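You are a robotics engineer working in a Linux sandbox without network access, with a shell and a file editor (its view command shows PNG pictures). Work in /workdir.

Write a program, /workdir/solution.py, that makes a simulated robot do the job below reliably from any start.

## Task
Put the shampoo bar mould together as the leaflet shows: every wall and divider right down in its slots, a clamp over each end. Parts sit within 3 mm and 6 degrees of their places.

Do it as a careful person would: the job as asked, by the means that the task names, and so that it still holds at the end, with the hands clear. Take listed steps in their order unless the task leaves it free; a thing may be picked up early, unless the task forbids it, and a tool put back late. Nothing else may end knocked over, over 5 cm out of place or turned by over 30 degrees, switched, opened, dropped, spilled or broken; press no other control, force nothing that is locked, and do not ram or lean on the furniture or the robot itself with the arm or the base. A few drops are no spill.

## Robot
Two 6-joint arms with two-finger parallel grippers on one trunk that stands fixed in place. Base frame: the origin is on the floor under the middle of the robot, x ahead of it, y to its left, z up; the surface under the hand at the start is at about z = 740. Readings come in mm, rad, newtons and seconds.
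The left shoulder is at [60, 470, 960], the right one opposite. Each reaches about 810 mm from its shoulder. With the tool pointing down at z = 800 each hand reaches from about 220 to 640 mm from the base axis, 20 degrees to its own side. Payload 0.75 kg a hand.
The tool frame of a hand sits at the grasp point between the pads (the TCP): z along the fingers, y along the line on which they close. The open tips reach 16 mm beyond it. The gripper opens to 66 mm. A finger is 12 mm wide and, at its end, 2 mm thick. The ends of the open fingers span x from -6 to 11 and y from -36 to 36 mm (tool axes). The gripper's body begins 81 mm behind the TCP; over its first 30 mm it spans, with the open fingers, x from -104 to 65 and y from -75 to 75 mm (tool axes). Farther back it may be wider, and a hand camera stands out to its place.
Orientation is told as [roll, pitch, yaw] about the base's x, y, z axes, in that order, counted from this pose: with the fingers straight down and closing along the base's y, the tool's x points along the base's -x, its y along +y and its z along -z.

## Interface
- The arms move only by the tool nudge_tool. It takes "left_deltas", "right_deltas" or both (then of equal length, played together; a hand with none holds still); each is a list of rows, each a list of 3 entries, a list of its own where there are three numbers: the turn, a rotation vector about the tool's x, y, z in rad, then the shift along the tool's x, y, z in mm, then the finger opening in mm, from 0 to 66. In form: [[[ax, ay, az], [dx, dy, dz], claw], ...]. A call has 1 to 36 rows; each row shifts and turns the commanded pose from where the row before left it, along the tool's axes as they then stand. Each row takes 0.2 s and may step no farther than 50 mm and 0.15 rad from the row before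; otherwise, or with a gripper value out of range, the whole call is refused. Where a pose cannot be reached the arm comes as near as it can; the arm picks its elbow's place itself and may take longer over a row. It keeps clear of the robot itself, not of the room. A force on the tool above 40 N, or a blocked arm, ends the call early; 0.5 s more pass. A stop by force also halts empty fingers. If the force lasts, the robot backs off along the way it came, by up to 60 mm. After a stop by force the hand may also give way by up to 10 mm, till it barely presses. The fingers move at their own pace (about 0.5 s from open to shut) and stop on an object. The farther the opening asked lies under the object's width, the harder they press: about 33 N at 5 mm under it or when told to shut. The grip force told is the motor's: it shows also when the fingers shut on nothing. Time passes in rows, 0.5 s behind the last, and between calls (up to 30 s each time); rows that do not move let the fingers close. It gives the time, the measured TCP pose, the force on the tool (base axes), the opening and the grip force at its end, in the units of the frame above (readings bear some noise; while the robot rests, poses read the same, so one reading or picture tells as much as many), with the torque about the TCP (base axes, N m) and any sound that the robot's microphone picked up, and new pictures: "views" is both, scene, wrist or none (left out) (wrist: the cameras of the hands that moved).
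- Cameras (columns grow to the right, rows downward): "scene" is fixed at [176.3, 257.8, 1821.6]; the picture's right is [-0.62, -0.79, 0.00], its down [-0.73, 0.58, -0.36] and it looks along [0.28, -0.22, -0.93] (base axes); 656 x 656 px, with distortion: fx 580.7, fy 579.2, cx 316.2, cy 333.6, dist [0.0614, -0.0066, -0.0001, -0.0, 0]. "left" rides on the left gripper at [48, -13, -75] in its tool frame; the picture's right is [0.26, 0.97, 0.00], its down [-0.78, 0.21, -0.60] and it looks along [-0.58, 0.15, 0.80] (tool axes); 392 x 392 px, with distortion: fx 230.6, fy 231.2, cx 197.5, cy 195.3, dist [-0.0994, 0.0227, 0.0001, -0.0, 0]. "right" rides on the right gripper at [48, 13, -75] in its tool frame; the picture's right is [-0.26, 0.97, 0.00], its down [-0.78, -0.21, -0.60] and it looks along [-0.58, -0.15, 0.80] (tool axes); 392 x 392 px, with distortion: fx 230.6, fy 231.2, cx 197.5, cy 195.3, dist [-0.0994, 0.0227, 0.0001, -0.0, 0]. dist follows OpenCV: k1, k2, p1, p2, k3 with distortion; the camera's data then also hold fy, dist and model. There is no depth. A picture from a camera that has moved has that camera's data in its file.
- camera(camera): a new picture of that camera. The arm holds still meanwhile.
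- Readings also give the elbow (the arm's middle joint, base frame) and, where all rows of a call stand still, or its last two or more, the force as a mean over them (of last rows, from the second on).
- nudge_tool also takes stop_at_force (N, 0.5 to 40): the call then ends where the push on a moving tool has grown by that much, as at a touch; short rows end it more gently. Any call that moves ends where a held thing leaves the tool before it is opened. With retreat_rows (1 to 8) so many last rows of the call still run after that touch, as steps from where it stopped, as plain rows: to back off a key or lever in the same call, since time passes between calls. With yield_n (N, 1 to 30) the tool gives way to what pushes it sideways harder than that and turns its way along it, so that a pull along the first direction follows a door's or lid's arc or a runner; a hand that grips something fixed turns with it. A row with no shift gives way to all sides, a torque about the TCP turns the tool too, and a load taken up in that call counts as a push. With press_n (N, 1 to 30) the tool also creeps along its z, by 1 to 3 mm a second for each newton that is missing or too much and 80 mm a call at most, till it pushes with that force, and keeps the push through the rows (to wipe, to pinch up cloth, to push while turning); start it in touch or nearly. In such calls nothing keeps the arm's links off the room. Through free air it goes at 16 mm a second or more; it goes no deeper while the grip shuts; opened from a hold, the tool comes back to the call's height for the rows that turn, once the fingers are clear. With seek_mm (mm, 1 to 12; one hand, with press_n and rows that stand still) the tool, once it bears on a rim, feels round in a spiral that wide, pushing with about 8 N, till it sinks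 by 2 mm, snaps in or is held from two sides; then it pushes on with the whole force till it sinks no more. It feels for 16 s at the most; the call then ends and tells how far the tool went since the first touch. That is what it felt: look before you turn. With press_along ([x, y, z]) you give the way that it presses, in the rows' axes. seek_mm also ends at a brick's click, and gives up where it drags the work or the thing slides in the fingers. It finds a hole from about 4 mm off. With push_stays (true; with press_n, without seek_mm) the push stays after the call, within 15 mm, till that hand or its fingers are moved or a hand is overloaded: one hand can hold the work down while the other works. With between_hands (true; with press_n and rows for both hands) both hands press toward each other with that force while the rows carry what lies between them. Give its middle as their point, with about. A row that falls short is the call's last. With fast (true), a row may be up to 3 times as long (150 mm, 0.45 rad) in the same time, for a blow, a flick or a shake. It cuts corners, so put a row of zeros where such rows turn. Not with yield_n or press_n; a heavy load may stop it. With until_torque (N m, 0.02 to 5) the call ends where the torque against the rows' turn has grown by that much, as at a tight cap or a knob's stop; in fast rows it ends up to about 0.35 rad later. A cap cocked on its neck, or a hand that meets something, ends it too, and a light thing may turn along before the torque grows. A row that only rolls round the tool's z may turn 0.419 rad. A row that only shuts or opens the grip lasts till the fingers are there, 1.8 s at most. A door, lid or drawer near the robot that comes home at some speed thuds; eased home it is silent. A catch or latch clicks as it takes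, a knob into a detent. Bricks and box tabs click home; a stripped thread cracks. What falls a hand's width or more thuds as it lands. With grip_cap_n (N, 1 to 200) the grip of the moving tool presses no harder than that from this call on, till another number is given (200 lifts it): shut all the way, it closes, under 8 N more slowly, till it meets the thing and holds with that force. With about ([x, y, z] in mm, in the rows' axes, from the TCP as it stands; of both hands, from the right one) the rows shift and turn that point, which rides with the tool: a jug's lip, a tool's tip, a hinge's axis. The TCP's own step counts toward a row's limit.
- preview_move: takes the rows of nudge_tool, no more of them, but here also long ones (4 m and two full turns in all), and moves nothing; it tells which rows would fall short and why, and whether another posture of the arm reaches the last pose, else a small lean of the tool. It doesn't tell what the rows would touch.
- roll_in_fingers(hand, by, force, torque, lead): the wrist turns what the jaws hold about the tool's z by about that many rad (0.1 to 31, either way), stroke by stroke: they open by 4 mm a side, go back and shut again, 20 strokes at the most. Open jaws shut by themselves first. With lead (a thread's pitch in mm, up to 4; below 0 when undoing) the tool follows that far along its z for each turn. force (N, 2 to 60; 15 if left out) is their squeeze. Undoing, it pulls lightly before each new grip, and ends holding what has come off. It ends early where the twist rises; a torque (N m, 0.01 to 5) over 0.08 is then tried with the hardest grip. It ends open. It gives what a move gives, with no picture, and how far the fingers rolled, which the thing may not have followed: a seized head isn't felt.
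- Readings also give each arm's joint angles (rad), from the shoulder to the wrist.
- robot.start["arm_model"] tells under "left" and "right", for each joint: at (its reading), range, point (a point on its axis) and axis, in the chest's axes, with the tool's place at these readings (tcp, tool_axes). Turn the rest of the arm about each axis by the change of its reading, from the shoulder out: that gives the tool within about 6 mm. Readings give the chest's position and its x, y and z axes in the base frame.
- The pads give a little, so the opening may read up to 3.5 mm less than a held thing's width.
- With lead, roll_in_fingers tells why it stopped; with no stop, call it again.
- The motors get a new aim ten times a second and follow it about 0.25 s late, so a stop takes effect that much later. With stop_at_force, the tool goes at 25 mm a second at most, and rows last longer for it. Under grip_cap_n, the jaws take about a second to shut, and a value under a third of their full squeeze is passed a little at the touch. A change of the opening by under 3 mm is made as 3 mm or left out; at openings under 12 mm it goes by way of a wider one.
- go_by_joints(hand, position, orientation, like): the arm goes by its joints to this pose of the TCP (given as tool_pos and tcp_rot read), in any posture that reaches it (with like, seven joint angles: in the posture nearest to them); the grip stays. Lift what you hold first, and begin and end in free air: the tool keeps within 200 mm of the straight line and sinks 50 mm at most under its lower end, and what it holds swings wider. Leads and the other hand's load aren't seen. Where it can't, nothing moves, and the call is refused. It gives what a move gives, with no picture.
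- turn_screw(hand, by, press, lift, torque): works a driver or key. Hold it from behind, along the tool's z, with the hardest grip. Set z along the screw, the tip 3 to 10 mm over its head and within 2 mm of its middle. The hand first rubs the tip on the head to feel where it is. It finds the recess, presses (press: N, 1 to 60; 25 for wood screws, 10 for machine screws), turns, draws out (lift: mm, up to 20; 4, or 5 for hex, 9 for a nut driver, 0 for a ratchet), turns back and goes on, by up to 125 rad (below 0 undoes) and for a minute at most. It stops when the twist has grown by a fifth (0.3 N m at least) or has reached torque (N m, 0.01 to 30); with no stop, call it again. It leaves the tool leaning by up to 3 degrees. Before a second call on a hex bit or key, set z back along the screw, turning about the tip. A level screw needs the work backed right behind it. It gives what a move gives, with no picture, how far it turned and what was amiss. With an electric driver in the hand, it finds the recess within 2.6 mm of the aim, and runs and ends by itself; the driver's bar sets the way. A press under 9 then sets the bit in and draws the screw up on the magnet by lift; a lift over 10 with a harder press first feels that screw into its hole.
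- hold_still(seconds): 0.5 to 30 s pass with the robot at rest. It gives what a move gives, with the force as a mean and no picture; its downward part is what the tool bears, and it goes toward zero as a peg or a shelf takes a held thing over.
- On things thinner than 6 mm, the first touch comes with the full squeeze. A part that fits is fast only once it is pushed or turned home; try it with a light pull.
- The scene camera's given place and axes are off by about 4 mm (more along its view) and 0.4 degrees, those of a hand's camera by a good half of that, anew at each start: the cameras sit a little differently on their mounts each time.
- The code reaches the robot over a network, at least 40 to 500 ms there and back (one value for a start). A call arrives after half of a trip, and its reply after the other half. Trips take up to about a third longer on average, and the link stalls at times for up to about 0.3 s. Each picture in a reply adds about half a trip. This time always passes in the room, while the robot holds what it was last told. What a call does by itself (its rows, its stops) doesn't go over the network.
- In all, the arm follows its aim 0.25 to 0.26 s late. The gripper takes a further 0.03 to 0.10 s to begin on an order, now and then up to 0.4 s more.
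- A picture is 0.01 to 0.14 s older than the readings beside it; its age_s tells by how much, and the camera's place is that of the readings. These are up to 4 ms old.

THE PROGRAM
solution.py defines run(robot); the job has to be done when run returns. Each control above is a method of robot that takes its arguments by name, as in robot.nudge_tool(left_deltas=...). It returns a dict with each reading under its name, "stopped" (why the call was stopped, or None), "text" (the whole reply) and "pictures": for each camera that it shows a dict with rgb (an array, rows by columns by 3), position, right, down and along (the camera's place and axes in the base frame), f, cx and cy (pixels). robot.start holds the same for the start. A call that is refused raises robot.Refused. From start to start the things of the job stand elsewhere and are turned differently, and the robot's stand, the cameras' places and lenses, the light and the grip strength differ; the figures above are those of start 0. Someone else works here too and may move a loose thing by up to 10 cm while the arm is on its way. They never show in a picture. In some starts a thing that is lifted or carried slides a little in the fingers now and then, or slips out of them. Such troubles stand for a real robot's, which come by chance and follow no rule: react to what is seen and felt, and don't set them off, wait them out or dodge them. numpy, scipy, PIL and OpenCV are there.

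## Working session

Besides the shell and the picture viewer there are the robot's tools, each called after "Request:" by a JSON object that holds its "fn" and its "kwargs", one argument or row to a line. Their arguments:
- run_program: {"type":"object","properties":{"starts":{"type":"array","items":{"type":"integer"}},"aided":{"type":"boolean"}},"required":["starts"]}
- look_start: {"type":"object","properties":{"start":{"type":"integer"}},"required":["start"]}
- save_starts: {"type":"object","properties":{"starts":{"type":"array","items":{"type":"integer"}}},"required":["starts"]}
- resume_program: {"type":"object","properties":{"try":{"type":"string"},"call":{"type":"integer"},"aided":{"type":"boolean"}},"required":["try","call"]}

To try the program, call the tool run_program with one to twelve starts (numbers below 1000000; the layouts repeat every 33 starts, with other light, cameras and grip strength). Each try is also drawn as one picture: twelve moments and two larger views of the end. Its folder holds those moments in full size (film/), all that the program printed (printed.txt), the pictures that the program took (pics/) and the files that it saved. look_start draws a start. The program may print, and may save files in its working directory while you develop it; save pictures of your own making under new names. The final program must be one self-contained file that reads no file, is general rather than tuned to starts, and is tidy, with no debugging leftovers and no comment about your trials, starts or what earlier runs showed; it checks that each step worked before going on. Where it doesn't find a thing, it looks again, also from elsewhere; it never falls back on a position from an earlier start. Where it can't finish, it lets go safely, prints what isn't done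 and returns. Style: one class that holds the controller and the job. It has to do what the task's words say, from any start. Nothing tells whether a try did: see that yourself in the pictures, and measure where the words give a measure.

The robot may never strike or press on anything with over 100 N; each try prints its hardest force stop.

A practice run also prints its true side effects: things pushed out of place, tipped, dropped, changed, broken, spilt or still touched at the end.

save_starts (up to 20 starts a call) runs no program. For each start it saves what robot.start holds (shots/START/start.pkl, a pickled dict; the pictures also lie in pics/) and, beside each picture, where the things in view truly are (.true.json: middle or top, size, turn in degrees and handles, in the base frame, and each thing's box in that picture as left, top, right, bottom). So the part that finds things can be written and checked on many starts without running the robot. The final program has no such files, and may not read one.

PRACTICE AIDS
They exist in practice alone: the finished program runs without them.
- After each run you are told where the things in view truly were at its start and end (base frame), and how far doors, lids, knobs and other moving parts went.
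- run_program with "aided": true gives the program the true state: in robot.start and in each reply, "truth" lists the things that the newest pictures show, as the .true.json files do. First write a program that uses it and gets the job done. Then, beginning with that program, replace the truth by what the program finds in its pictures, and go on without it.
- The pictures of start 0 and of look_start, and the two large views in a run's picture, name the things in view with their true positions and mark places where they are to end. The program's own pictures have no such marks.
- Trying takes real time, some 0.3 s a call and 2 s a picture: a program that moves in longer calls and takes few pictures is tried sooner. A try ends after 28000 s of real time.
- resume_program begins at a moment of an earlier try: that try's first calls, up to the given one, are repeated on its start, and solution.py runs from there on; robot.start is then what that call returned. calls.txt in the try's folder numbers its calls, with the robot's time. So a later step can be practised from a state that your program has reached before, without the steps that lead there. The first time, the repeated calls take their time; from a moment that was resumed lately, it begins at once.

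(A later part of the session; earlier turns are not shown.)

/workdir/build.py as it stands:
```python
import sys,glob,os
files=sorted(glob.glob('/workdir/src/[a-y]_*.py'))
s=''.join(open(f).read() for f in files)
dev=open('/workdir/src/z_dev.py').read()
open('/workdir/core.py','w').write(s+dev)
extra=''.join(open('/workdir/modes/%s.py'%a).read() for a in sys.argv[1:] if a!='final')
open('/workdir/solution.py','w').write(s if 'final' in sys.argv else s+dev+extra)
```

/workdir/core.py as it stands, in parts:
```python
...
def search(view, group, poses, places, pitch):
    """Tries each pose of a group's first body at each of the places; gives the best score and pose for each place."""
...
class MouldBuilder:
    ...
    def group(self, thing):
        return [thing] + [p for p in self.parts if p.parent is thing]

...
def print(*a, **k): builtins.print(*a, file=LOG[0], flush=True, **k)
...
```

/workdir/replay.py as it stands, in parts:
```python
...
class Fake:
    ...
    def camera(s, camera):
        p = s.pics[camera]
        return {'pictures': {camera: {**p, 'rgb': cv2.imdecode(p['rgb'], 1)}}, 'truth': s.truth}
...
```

View /workdir/runs/036_start209/film.png

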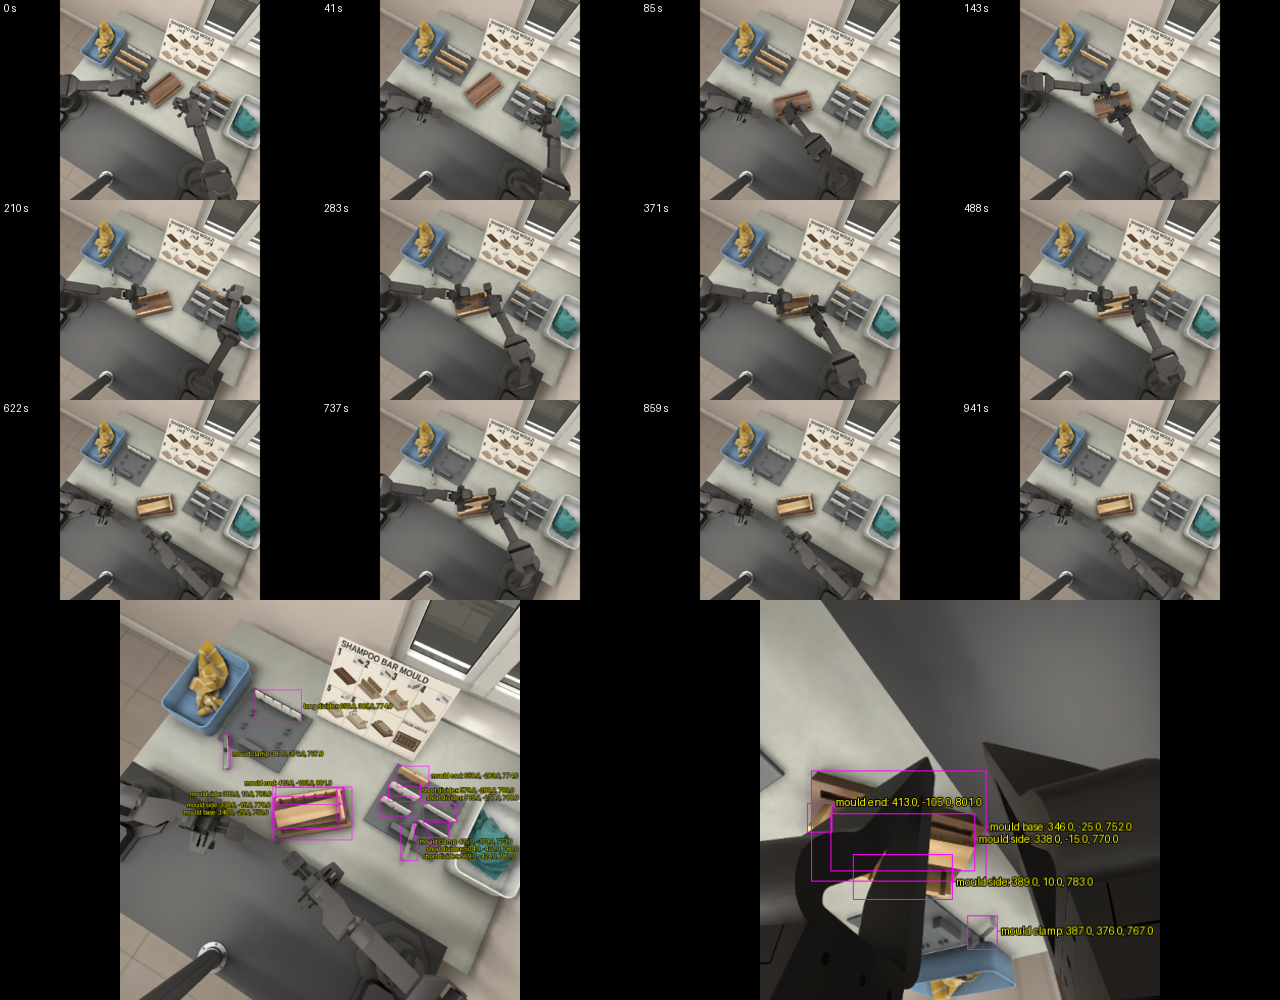

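```bash
cd /workdir && ls runs/036_start209 runs/036_start209/film && ls runs/036_start209/pics | wc -l && sed -n 1,12p runs/036_start209/calls.txt | cut -c1-200; grep -c . runs/036_start209/calls.txt
```

```text
runs/036_start209:
calls.txt
film
film.png
pics
printed.txt
solution.py

runs/036_start209/film:
00_0s.png
01_41s.png
02_85s.png
03_143s.png
04_210s.png
05_283s.png
06_371s.png
07_488s.png
08_622s.png
09_737s.png
10_859s.png
11_941s.png
372
1 0.1 s camera
2 0.2 s camera
3 4.7 s nudge_tool
4 5.5 s go_by_joints
5 6.5 s nudge_tool
6 10.9 s nudge_tool
7 11.7 s go_by_joints
8 12.4 s nudge_tool
9 12.5 s camera
10 20.9 s nudge_tool
11 21.8 s nudge_tool
12 21.9 s camera
572
```

```bash
cd /workdir && awk '$2>160 && $2<290' runs/036_start209/calls.txt | awk '{printf "%s:%s:%s ",$1,$2,substr($4,1,3)}'; echo; ls runs/036_start209/pics | grep png | sed -n 20,70p | tr '\n' ' '; cat runs/036_start209/printed.txt | head; cat mont.py
```

```text
98:161.1:nud 99:162.3:nud 100:164.3:nud 101:165.2:nud 102:171.6:nud 103:172.8:nud 104:172.9:cam 105:173.0:cam 106:176.3:nud 107:177.8:nud 108:177.9:cam 109:178.0:cam 110:179.9:nud 111:181.5:nud 112:183.1:nud 113:184.0:nud 114:184.1:cam 115:184.2:cam 116:185.7:nud 117:187.7:nud 118:189.5:nud 119:189.6:cam 120:189.7:cam 121:197.8:nud 122:199.4:nud 123:202.6:nud 124:203.3:nud 125:203.4:cam 126:203.6:cam 127:205.8:nud 128:208.0:nud 129:209.5:nud 130:210.7:nud 131:213.7:nud 132:221.5:nud 133:222.3:nud 134:223.5:nud 135:223.6:cam 136:223.7:cam 137:225.6:nud 138:227.2:nud 139:227.3:cam 140:227.4:cam 141:228.9:nud 142:230.1:nud 143:231.7:nud 144:233.2:nud 145:234.8:nud 146:236.0:nud 147:236.0:cam 148:236.1:cam 149:237.9:nud 150:239.4:nud 151:240.8:nud 152:242.2:nud 153:243.4:nud 154:244.7:nud 155:246.1:nud 156:247.2:nud 157:248.6:nud 158:250.0:nud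 159:250.1:cam 160:250.2:cam 161:252.2:nud 162:254.0:nud 163:254.0:cam 164:254.1:cam 165:254.6:cam 166:254.7:cam 167:255.8:nud 168:258.0:nud 169:261.8:nud 170:262.8:nud 171:267.0:nud 172:267.9:nud 173:267.9:cam 174:275.1:nud 175:276.2:nud 176:279.8:nud 177:280.6:nud 178:280.7:cam 179:280.9:cam 180:282.7:nud 181:285.1:nud 182:286.7:nud 183:287.9:nud 
051_right.png 054_right.png 057_right.png 059_right.png 062_right.png 068_right.png 079_right.png 080_left.png 090_right.png 091_left.png 093_right.png 094_left.png 101_right.png 102_left.png 107_right.png 108_left.png 114_right.png 115_left.png 126_right.png 127_left.png 130_right.png 131_left.png 137_right.png 138_left.png 142_right.png 143_left.png 149_left.png 150_right.png 161_left.png 162_right.png 165_left.png 166_right.png 174_left.png 175_right.png 187_left.png 188_right.png 191_left.png 192_right.png 193_left.png 194_right.png 202_scene.png 207_left.png 208_right.png 218_left.png 219_right.png 220_left.png 222_right.png 223_left.png 231_scene.png 234_left.png 237_left.png Not done, as the end wall does not sit right down: end wall, end wall, long divider, short divider, short divider, short divider, short divider, clamp, clamp
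import sys,cv2,numpy as np
# mont.py out scale cols files...   (suffix :r rotates by 180)
out,sc,cols=sys.argv[1],float(sys.argv[2]),int(sys.argv[3])
ims=[]
for f in sys.argv[4:]:
    r=f.endswith(':r'); f=f[:-2] if r else f
    im=cv2.imread(f)
    if r: im=im[::-1,::-1].copy()
    im=cv2.resize(im,(int(392*sc),int(392*sc*im.shape[0]/im.shape[1])),interpolation=cv2.INTER_CUBIC if 392*sc>im.shape[1] else cv2.INTER_AREA)
    cv2.putText(im,f.split('/')[-1][:-4],(4,14),0,0.5,(0,255,255),1)
    ims.append(im)
while len(ims)%cols: ims.append(np.zeros_like(ims[0]))
cv2.imwrite(out,np.vstack([np.hstack(ims[i:i+cols]) for i in range(0,len(ims),cols)]))
```

```bash
cd /workdir/runs/036_start209/pics && python /workdir/mont.py /workdir/v/m.png 0.9 4 126_right.png 137_right.png 138_left.png 142_right.png 149_left.png 150_right.png 161_left.png 162_right.png 165_left.png 166_right.png 174_left.png 175_right.png
```

```text
(no output)
```

View /workdir/v/m.png

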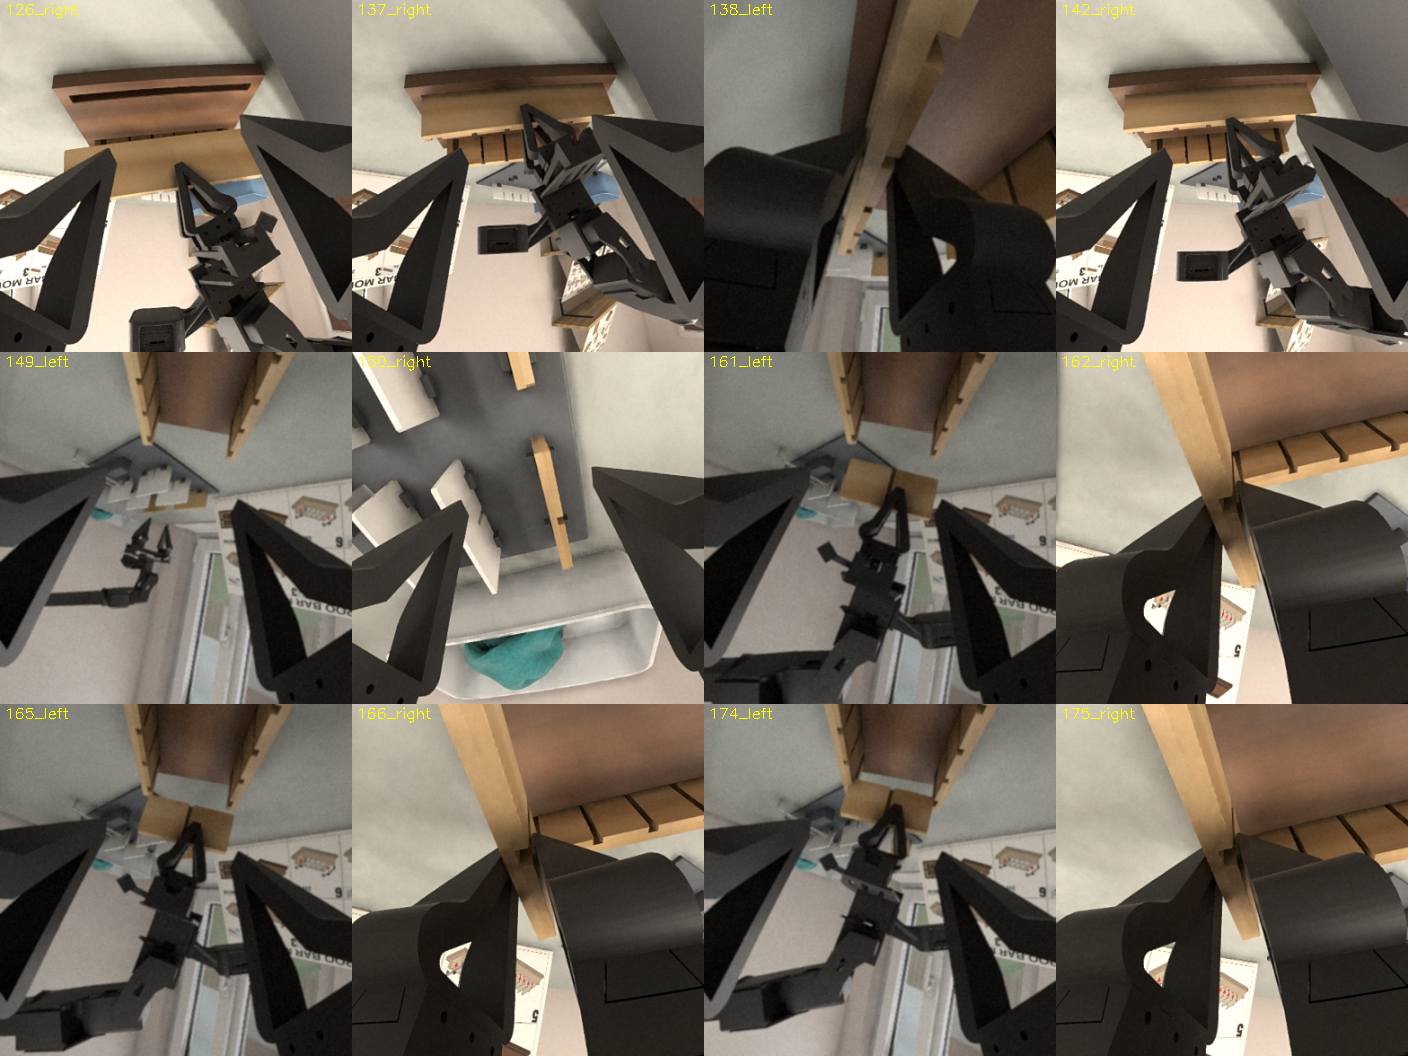

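```bash
cd /workdir/runs/036_start209/pics && python /workdir/mont.py /workdir/v/m.png 0.9 4 187_left.png 188_right.png 191_left.png 192_right.png 207_left.png 208_right.png 218_left.png 219_right.png 220_left.png 222_right.png 223_left.png 234_left.png; ls | grep png | sed -n 70,100p | tr '\n' ' '
```

```text
237_left.png 241_left.png 244_left.png 247_left.png 248_right.png 250_left.png 251_right.png 259_left.png 260_right.png 264_left.png 265_right.png 272_left.png 273_right.png 279_left.png 280_right.png 287_left.png 288_right.png 291_left.png 292_right.png 297_left.png 298_right.png 308_left.png 309_right.png 313_left.png 314_right.png 315_left.png 316_right.png 324_scene.png 329_left.png 330_right.png 339_left.png 
```

View /workdir/v/m.png

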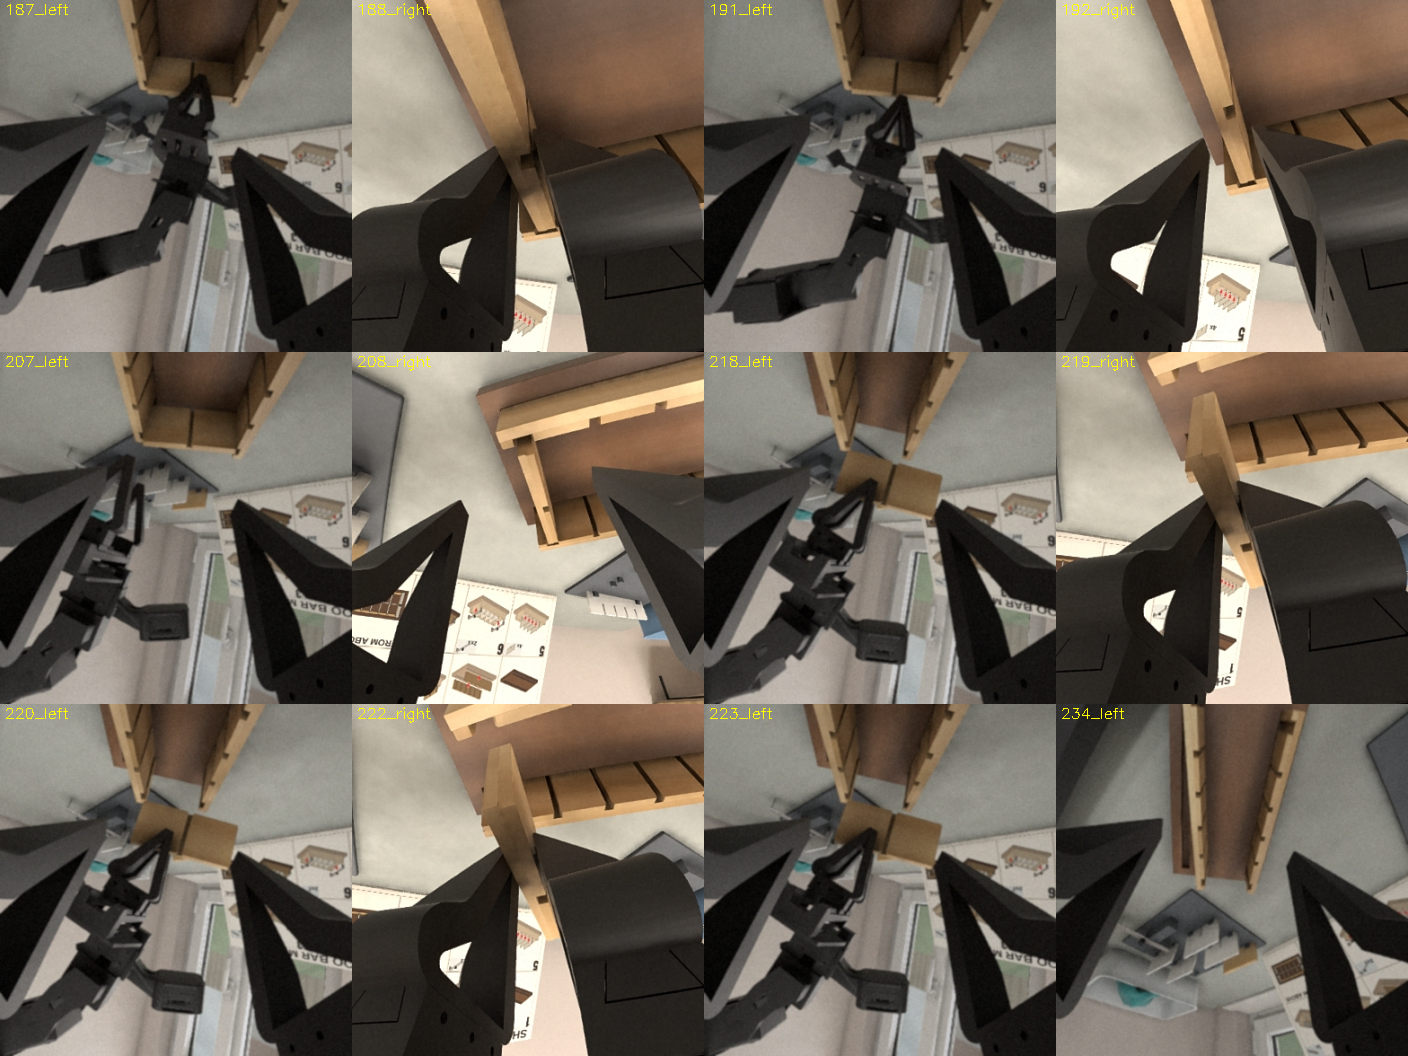

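```bash
cd /workdir && cp solution.py sol_036.py && python build.py && cat sm.py | head -30
```

```text
import sys,glob,re
# sm.py run start [-v | -q]: view of a log (-q: only trouble and steps; -v: all)
for f in sorted(glob.glob('runs/%03d_start%s/log.txt'%(int(sys.argv[1]),sys.argv[2].replace('all','*')))):
    print('#####',f)
    for l in open(f):
        l=l.rstrip()
        if '-v' not in sys.argv: l=l.split(' #')[0]
        if '-q' in sys.argv and not re.search(r'!!|FAIL|== end|Not done|== stand|== pull \w+ board|Error',l): continue
        print(l[:400 if '-v' in sys.argv else 170])
```

Request:
{"fn": "run_program", "kwargs": {
  "starts": [209],
  "aided": true
}}

```text
start 209: the program ran to its end; ended at 707 s after 468 calls; force stops 0; side effects: none; picture: runs/037_start209/film.png
truly, at the start (base frame, mm): mould base middle [486.0, -11.0, 752.0], turned 159.0 degrees; mould side middle [517.0, 305.0, 780.0], turned -90.0 degrees; mould end middle [651.0, -282.0, 774.0], turned -92.0 degrees; mould clamp middle [427.0, -380.0, 773.0], turned -168.0 degrees; mould side middle [582.0, 305.0, 780.0], turned -90.0 degrees; mould end middle [646.0, -426.0, 774.0], turned -92.0 degrees; mould clamp middle [388.0, 376.0, 767.0], turned 32.0 degrees; long divider middle [652.0, 305.0, 774.0], turned -90.0 degrees; short divider middle [516.0, -278.0, 780.0], turned -92.0 degrees; short divider middle [511.0, -422.0, 780.0], turned -92.0 degrees; short divider middle [581.0, -280.0, 780.0], turned -92.0 degrees; short divider middle [576.0, -424.0, 780.0], turned -92.0 degrees; parts board middle [549.0, -351.0, 759.0], turned -92.0 degrees
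truly, at the end (base frame, mm): mould base middle [332.0, 4.0, 752.0], turned 132.0 degrees; mould side middle [374.0, 41.0, 783.0], turned 132.0 degrees; mould end middle [262.0, 83.0, 789.0], turned -138.0 degrees; mould clamp middle [402.0, -74.0, 810.0], turned -139.0 degrees; mould side middle [291.0, -33.0, 783.0], turned -48.0 degrees; mould end middle [403.0, -74.0, 789.0], turned 42.0 degrees; mould clamp middle [263.0, 82.0, 810.0], turned -137.0 degrees; long divider middle [333.0, 4.0, 789.0], turned -48.0 degrees; short divider middle [373.0, -41.0, 795.0], turned 42.0 degrees; short divider middle [346.0, -11.0, 795.0], turned 42.0 degrees; short divider middle [320.0, 19.0, 795.0], turned -138.0 degrees; short divider middle [293.0, 48.0, 795.0], turned 42.0 degrees
```

```bash
cd /workdir && cat > solution.py <<'EOF'
def run(robot):
    for cam in ('left', 'right'):
        r = robot.camera(camera=cam)
        for t in r.get('truth') or []:
            if t['name'].startswith('mould') and t['centre'][0] < 450 and abs(t['centre'][1]) < 200:
                print(cam, {k: v for k, v in t.items() if k not in ('box',)})
EOF
cat runs/036_start209/pics/191_left.json; ls runs/037_start209 | head -5
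```

```text
{"position": [264.0, 97.1, 968.7], "right": [0.6934, 0.6968, -0.1835], "down": [0.2627, -0.0073, 0.9648], "along": [0.6709, -0.7173, -0.1882], "f": 230.6, "cx": 197.5, "cy": 195.3, "fy": 231.2, "dist": [-0.0994, 0.0227, 0.0001, -0.0, 0], "model": "radial", "age_s": 0.039}calls.txt
film
film.png
log.txt
look_001.pkl
```

Request:
{"fn": "resume_program", "kwargs": {
  "try": "036_start209",
  "call": 166,
  "aided": true
}}

```text
start 209: the program ran to its end; ended at 255 s after 2 calls; force stops 0; side effects: none; picture: runs/038_start209/film.png
truly, at the start (base frame, mm): mould base middle [486.0, -11.0, 752.0], turned 159.0 degrees; mould side middle [517.0, 305.0, 780.0], turned -90.0 degrees; mould end middle [651.0, -282.0, 774.0], turned -92.0 degrees; mould clamp middle [427.0, -380.0, 773.0], turned -168.0 degrees; mould side middle [582.0, 305.0, 780.0], turned -90.0 degrees; mould end middle [646.0, -426.0, 774.0], turned -92.0 degrees; mould clamp middle [388.0, 376.0, 767.0], turned 32.0 degrees; long divider middle [652.0, 305.0, 774.0], turned -90.0 degrees; short divider middle [516.0, -278.0, 780.0], turned -92.0 degrees; short divider middle [511.0, -422.0, 780.0], turned -92.0 degrees; short divider middle [581.0, -280.0, 780.0], turned -92.0 degrees; short divider middle [576.0, -424.0, 780.0], turned -92.0 degrees; parts board middle [549.0, -351.0, 759.0], turned -92.0 degrees
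truly, at the end (base frame, mm): mould base middle [347.0, 2.0, 752.0], turned 134.0 degrees; mould side middle [389.0, 43.0, 783.0], turned 134.0 degrees; mould end middle [650.0, -283.0, 774.0], turned -92.0 degrees; mould clamp middle [425.0, -379.0, 773.0], turned -167.0 degrees; mould side middle [306.0, -38.0, 783.0], turned -46.0 degrees; mould end middle [420.0, -73.0, 795.0], turned 45.0 degrees; mould clamp middle [387.0, 376.0, 767.0], turned 33.0 degrees; long divider middle [650.0, 305.0, 774.0], turned -90.0 degrees; short divider middle [515.0, -277.0, 780.0], turned -92.0 degrees; short divider middle [504.0, -421.0, 780.0], turned -92.0 degrees; short divider middle [579.0, -280.0, 780.0], turned -92.0 degrees; short divider middle [569.0, -424.0, 780.0], turned -92.0 degrees; parts board middle [546.0, -351.0, 759.0], turned -92.0 degrees; leaflet middle [809.0, -47.0, 873.0], turned -88.0 degrees; parts board middle [550.0, 305.0, 759.0], turned -90.0 degrees
left {'name': 'mould base', 'centre': [347.0, 2.0, 752.0], 'size': [270.0, 156.0, 24.0], 'yaw': 134.0, 'tilt': 0, 'foot_top_z': [740.0, 764.0]}
left {'name': 'mould side', 'centre': [389.0, 43.0, 783.0], 'size': [240.0, 12.0, 62.0], 'yaw': 134.0, 'tilt': 5, 'foot_top_z': [752.0, 815.0]}
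left {'name': 'mould side', 'centre': [306.0, -38.0, 783.0], 'size': [240.0, 12.0, 62.0], 'yaw': -46.0, 'tilt': 4, 'foot_top_z': [752.0, 815.0]}
left {'name': 'mould end', 'centre': [420.0, -73.0, 795.0], 'size': [108.0, 10.0, 50.0], 'yaw': 45.0, 'tilt': 5, 'foot_top_z': [766.0, 825.0]}
right {'name': 'mould base', 'centre': [347.0, 2.0, 752.0], 'size': [270.0, 156.0, 24.0], 'yaw': 134.0, 'tilt': 0, 'foot_top_z': [740.0, 764.0]}
right {'name': 'mould side', 'centre': [389.0, 43.0, 783.0], 'size': [240.0, 12.0, 62.0], 'yaw': 134.0, 'tilt': 5, 'foot_top_z': [752.0, 815.0]}
right {'name': 'mould side', 'centre': [306.0, -38.0, 783.0], 'size': [240.0, 12.0, 62.0], 'yaw': -46.0, 'tilt': 4, 'foot_top_z': [752.0, 815.0]}
right {'name': 'mould end', 'centre': [420.0, -73.0, 795.0], 'size': [108.0, 10.0, 50.0], 'yaw': 45.0, 'tilt': 5, 'foot_top_z': [766.0, 825.0]}
```

```bash
cd /workdir && python - <<'EOF'
import glob,re,collections
n=collections.Counter(); 
for f in sorted(glob.glob('runs/0[23]*_start*/log.txt')):
    run=int(f[5:8])
    if run<24: continue
    L=open(f).read().split('\n'); kind=None
    for i,l in enumerate(L):
        m=re.search(r'in\d+ (\w+) near|IN\d+ (\w+) near',l)
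        if m: kind=m.group(1) or m.group(2)
        m=re.search(r'down (\d+)s +near \[(.*?)\] far \[(.*?)\] F \[(.*?)\]',l)
        if m:
            n[kind]+=1
            t=int(m.group(1)); a=list(map(float,m.group(2).split())); b=list(map(float,m.group(3).split()))
            if kind!='clamp' and (max(a[2],b[2])>3 or t>13 ):
                nxt=[x.strip()[:60] for x in L[i+1:i+6] if 'sits' in x]
                print(f[5:-8],kind,t,a,b,m.group(4),l.split('slip')[1],nxt[:1])
print(n)
EOF
```

```text
024_start120 side 14 [1.8, 0.0, -0.0] [1.8, 0.6, 0.7] 12 12 -4  [-2.6 0.2 -12.3 -0.6 6.9 0.2] ['sits [-1.9 -0.5 0.3 -1.9 -0.2 0.6]']
024_start122 short 15 [-4.3, 1.1, 22.5] [-4.2, 1.5, 26.2] 4 4 16  [-3.6 0.2 1.0 0.1 -0.9 0.2] ['sits [-5.3 0.7 0.1 -5.3 0.9 0.2]']
024_start123 short 16 [-0.6, 0.3, 1.0] [-0.6, -0.2, 1.4] 0 2 4  [-3.0 0.4 0.3 -0.0 -2.0 0.6] ['sits [0.2 0.9 -0.1 0.2 -0.4 -0.3]']
024_start127 side 12 [-4.3, -1.9, 3.3] [-4.3, -1.3, 4.6] -14 14 8  [0.3 0.1 1.4 -0.1 0.4 0.1] ['sits [-1.1 0.1 0.0 -1.1 -0.4 1.4]']
024_start127 side 16 [-0.7, -1.0, 1.1] [-0.7, -0.6, 1.2] -6 -21 2  [1.1 -0.6 2.4 -0.2 0.3 0.4] ['sits [-0.4 -0.8 -0.2 -0.4 -1.2 -0.4]']
024_start129 side 13 [-9.2, -0.6, 3.6] [-9.2, -0.8, 7.1] -8 10 5  [-0.4 0.1 1.3 0.3 0.2 -0.1] ['!! sits not [-10.3 -1.1 12.2 -10.6 -1.0 0.4]']
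024_start129 side 17 [0.9, -1.5, -0.7] [0.9, -0.4, 0.3] 7 17 -1  [3.3 -0.3 -13.1 -0.8 -0.4 0.3] ['sits [5.9 -0.2 -0.3 5.9 -0.8 -0.6]']
024_start129 long 22 [-7.4, -1.3, 11.1] [-7.2, -1.7, 20.1] 10 -14 1  [-0.4 -0.2 1.7 -0.2 -0.3 -0.1] ['!! sits not [15.9 -2.0 0.3 9.3 -1.8 52.5]']
027_start104 side 15 [-2.4, -1.0, 4.9] [-2.4, -2.1, 4.0] -8 -22 8  [2.2 -0.8 -2.2 -0.3 -5.9 0.7] ['sits [-2.3 -1.6 0.0 -2.3 -0.8 -0.6]']
027_start110 side 16 [0.2, 0.0, 0.2] [0.3, -0.9, 7.0] 9 -18 -2  [-0.2 -0.6 6.3 -1.0 -0.6 -0.1] ['sits [-0.9 -0.6 -0.2 -0.9 -1.5 0.1]']
027_start117 short 17 [-3.0, 0.5, 22.7] [-3.0, 0.1, 25.4] 2 4 15  [-1.2 -0.1 0.6 0.0 0.4 -0.4] ['sits [-2.3 0.5 0.6 -2.3 -0.0 -0.0]']
027_start125 short 15 [-3.2, -0.9, 24.1] [-3.2, -0.6, 24.5] -11 -22 14  [1.7 0.2 3.2 0.7 -0.3 -0.1] ['sits [-1.9 -0.5 0.7 -1.9 -0.7 -0.2]']
029_start104 side 14 [-2.8, -1.0, 4.7] [-2.8, -1.7, 5.6] -7 -22 8  [1.2 -0.7 0.6 -0.2 -2.8 0.5] ['sits [-2.2 -0.8 -0.2 -2.2 -0.2 -1.0]']
029_start104 short 14 [2.4, -0.0, 20.0] [2.4, -0.2, 21.1] 7 17 -2  [-4.3 0.1 0.7 -0.0 0.9 -0.1] ['sits [-1.4 0.1 -0.2 -1.4 -0.2 -0.1]']
029_start118 side 10 [-1.3, -0.9, -0.2] [-1.2, -0.1, 5.7] -14 19 9  [2.0 0.2 33.3 -0.1 17.0 -0.3] ['sits [-0.7 -1.7 -0.8 -0.7 -1.2 0.5]']
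029_start118 short 17 [-3.1, 0.5, 22.3] [-3.0, 0.0, 25.8] 3 3 14  [-1.0 -0.1 0.0 -0.3 2.0 -0.3] ['sits [-3.9 0.7 0.3 -3.9 0.0 0.7]']
029_start125 short 14 [-3.9, 0.8, 23.2] [-3.9, 0.4, 24.8] -0 -2 26  [-1.3 -0.2 2.7 -0.6 1.1 -0.3] ['sits [-6.7 0.1 0.6 -6.7 0.0 0.3]']
032_start140 end 15 [-2.0, 1.3, 0.3] [-2.0, 1.6, 1.0] 3 4 5  [-0.8 0.3 1.8 0.1 0.8 -0.1] ['sits [1.4 0.8 0.8 1.4 1.0 0.9]']
032_start140 short 18 [-3.4, -0.4, 23.5] [-3.4, 0.3, 23.7] -14 -22 16  [-0.1 -0.0 0.2 0.2 -0.3 -0.2] ['sits [-2.6 0.4 1.1 -2.6 -0.0 -0.1]']
033_start137 side 15 [-2.6, -0.9, 1.7] [-2.6, -1.5, 3.0] -9 -24 7  [-1.4 -0.1 1.7 0.3 0.2 0.2] ['sits [-2.0 -1.0 0.1 -2.0 -0.6 -1.1]']
033_start142 side 17 [-2.4, -1.0, 1.7] [-2.4, -1.7, 3.0] -8 -18 8  [-1.5 -0.1 2.4 0.2 1.1 -0.1] ['!! sits not [-3.8 0.3 -0.5 -3.8 0.6 -2.9]']
033_start144 short 16 [-2.8, -0.8, 23.8] [-2.8, 0.2, 24.2] -13 -23 17  [2.9 0.0 1.5 0.2 -0.1 -0.3] ['sits [-3.8 -0.7 1.1 -3.8 -0.5 -0.2]']
033_start144 short 15 [-2.7, 0.8, 22.7] [-2.6, 0.4, 26.0] 5 10 5  [-2.0 0.2 1.5 0.0 -0.5 0.2] ['sits [-1.1 0.7 -0.3 -1.1 0.7 -0.3]']
033_start147 side 17 [0.7, -0.5, -0.1] [0.7, -0.8, 0.4] 4 20 -5  [1.5 -0.2 2.7 -0.1 0.2 0.6] ['sits [1.1 0.4 0.3 1.1 0.4 -0.2]']
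033_start152 side 9 [-3.0, 1.4, 1.2] [-2.8, -0.6, 11.0] -14 16 11  [0.3 -0.2 1.3 -0.9 2.0 0.1] []
034_start146 side 14 [-0.6, -0.1, -0.2] [-0.6, 0.5, 0.2] -1 -2 7  [0.7 0.2 1.7 0.2 0.1 0.3] ['sits [0.8 -1.0 0.1 0.8 -0.5 0.7]']
034_start152 short 13 [-2.2, 0.8, 23.3] [-2.2, 0.0, 25.5] 8 11 2  [0.8 -0.1 1.4 -0.4 0.6 -0.2] ['sits [-0.6 0.7 0.2 -0.6 -0.3 0.6]']
034_start160 side 14 [-2.2, -0.3, 5.8] [-2.1, -2.3, 8.4] -5 -20 7  [0.9 -0.5 2.7 0.3 1.0 0.1] ['sits [-2.2 -2.3 1.6 -2.3 0.3 -2.5]']
034_start166 short 17 [1.6, 0.3, 18.9] [1.6, -1.1, 20.8] 8 11 -1  [-1.6 0.2 2.6 -0.1 1.4 0.0] ['sits [-1.8 0.5 1.2 -1.8 -0.9 -0.2]']
034_start175 short 17 [1.4, 0.1, 0.7] [1.4, -0.2, 1.1] -4 -7 2  [-3.1 0.2 4.5 -0.3 -0.1 -0.0] ['sits [-2.6 -0.0 0.5 -2.6 -0.7 -0.1]']
034_start183 short 16 [-2.9, 0.7, 21.8] [-2.8, 0.0, 25.6] 4 3 14  [-1.7 0.1 2.2 -0.3 0.3 -0.1] ['sits [-5.0 0.7 1.0 -5.0 -0.2 0.4]']
035_start158 short 13 [-3.1, 0.7, 22.4] [-3.1, 0.2, 25.8] 3 5 19  [-1.0 0.0 0.2 -0.4 1.9 -0.4] ['sits [-5.1 0.6 0.1 -5.1 0.3 0.4]']
035_start162 short 18 [-2.8, 0.8, 22.6] [-2.7, 0.4, 25.5] 3 4 16  [-2.5 0.3 3.4 -0.2 1.0 -0.3] ['sits [-3.4 1.0 1.9 -3.5 0.0 -0.1]']
035_start164 side 10 [-0.2, 0.6, 0.2] [0.1, 0.1, 12.7] 8 -17 -1  [0.7 0.0 1.5 0.3 -1.5 0.5] []
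035_start165 short 17 [-3.3, -0.7, 23.6] [-3.3, -0.5, 25.2] -13 -23 16  [1.2 -0.3 1.8 0.2 0.2 0.0] ['sits [0.4 0.2 0.0 0.4 -0.2 -0.3]']
035_start183 short 16 [-2.7, 0.6, 22.9] [-2.7, 0.3, 24.8] 3 2 16  [-2.9 0.2 4.3 -0.3 1.2 -0.2] ['sits [-5.1 0.8 1.3 -5.1 0.3 0.5]']
037_start209 side 16 [-1.9, -0.9, -0.6] [-1.9, -1.0, 1.0] -6 -21 4  [0.7 -0.2 -0.1 0.1 0.3 -0.4] ['sits [-0.7 -0.7 -0.2 -0.7 -0.9 -0.5]']
Counter({'short': 260, 'side': 254, 'clamp': 126, 'long': 66, 'end': 9})
```

```bash
cd /workdir; ls modes; cat modes/slip.py
```

```text
drop.py
probe.py
slip.py
survey.py

class Dropper(Dev):
    """drops parts early in the lift, as the real slip-outs do"""
    fuse = None
    def grasp(self, hand, part, plan, *a):
        super().grasp(hand, part, plan, *a)
        rng = np.random.default_rng(int(self.reading['time_s'] * 10))
        key = (hand, name_of(part))
        if key not in DONE and (part.kind is CLAMP and plan.seat is not None or part.kind is not CLAMP and rng.random() < PLATES):
            DONE.add(key)
            self.lift(hand, rng.uniform(0, 60), step=15)
            arm = self.arms[hand]
            print('== DROP', hand, name_of(part), F(world(arm.held)[:3, 3], 0))
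            for arm.claw in (plan.width + 6, 0.0):
                self.send(hand, [arm.command] * 2)
            raise RuntimeError('dropped')
DONE, PLATES = set(), 0.08
def run(robot):
    LOG[0] = open('log.txt', 'w')
    DONE.clear()
    m = Dropper(robot)
    m.build()
    print('== end t', m.reading['time_s'], 'fitted', sum(map(m.fitted, m.parts)))
```

```bash
cd /workdir && python - <<'EOF'
import glob,re,collections
import numpy as np
n=collections.defaultdict(list); 
for f in sorted(glob.glob('runs/0[23]*_start*/log.txt')):
    run=int(f[5:8])
    if run<24: continue
    L=open(f).read().split('\n'); kind=None
    for i,l in enumerate(L):
        m=re.search(r'(?:in|IN)\d+ (\w+) +near',l)
        if m: kind=m.group(1)
        m=re.search(r'down (\d+)s +near \[(.*?)\] far \[(.*?)\] F \[(.*?)\]',l)
        if m:
            t=int(m.group(1)); a=list(map(float,m.group(2).split())); b=list(map(float,m.group(3).split()))
            n[kind].append([t,*a,*b])
            if kind=='end' and (max(a[2],b[2])>2.5 or t>13): print(f[5:-8],kind,t,a,b,m.group(4))
        if 'sits not' in l: print('   ',f[5:-8],kind,l.strip())
for k,v in n.items():
    v=np.array(v); print(k,len(v),'along mean %.1f sd %.1f'%(v[:,1].mean(),v[:,1].std()),'t',np.percentile(v[:,0],[50,90,99]))
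EOF
```

```text
024_start120 end 14 [1.8, 0.0, -0.0] [1.8, 0.6, 0.7] 12 12 -4
024_start127 end 16 [-0.7, -1.0, 1.1] [-0.7, -0.6, 1.2] -6 -21 2
    024_start129 side !! sits not [-10.3 -1.1 12.2 -10.6 -1.0 0.4]
    024_start129 side !! sits not [-3.5 -0.8 12.2 -3.8 -0.6 1.2]
024_start129 end 17 [0.9, -1.5, -0.7] [0.9, -0.4, 0.3] 7 17 -1
    024_start129 long !! sits not [15.9 -2.0 0.3 9.3 -1.8 52.5]
    024_start129 long !! sits not [15.9 -2.0 0.3 9.3 -1.8 52.5]
    024_start129 clamp !! sits not [1.5 -1.5 -0.3 1.4 -1.0 3.7]
    024_start130 clamp !! sits not [0.4 -3.2 -0.8 0.4 -2.7 -0.6]
    024_start130 clamp !! sits not [-0.4 -2.9 -0.1 -0.4 -2.3 -0.1]
027_start104 end 15 [-2.4, -1.0, 4.9] [-2.4, -2.1, 4.0] -8 -22 8
029_start104 end 14 [-2.8, -1.0, 4.7] [-2.8, -1.7, 5.6] -7 -22 8
032_start140 end 15 [-2.0, 1.3, 0.3] [-2.0, 1.6, 1.0] 3 4 5
033_start137 end 15 [-2.6, -0.9, 1.7] [-2.6, -1.5, 3.0] -9 -24 7
033_start142 end 17 [-2.4, -1.0, 1.7] [-2.4, -1.7, 3.0] -8 -18 8
    033_start142 end !! sits not [-3.8 0.3 -0.5 -3.8 0.6 -2.9]
033_start147 end 17 [0.7, -0.5, -0.1] [0.7, -0.8, 0.4] 4 20 -5
    033_start152 short !! sits not [3.2 0.9 -3.0 3.1 -0.2 -0.3]
    033_start152 clamp !! sits not [1.6 -0.4 3.6 1.6 -0.4 4.2]
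    033_start152 clamp !! sits not [-2.6 -0.8 3.7 -2.6 -1.8 1.8]
    033_start152 clamp !! sits not [-1.7 -0.9 3.0 -1.7 -1.6 1.2]
    033_start152 clamp !! sits not [4.8 12.3 4.5 3.9 -0.3 -3.5]
    033_start152 clamp !! sits not [1.8 11.5 8.2 0.9 2.5 -3.8]
034_start146 end 14 [-0.6, -0.1, -0.2] [-0.6, 0.5, 0.2] -1 -2 7
034_start160 end 14 [-2.2, -0.3, 5.8] [-2.1, -2.3, 8.4] -5 -20 7
    034_start166 clamp !! sits not [0.4 1.1 -1.8 0.3 0.6 3.6]
037_start209 end 16 [-1.9, -0.9, -0.6] [-1.9, -1.0, 1.0] -6 -21 4
side 133 along mean -0.8 sd 1.1 t [ 2.    4.8  12.68]
end 130 along mean -0.5 sd 1.0 t [ 8.  12.1 17. ]
long 66 along mean -0.9 sd 1.0 t [ 7.    9.5  16.15]
short 260 along mean -0.1 sd 1.0 t [ 7. 10. 17.]
clamp 126 along mean -0.5 sd 1.0 t [ 4.  12.5 19. ]
```

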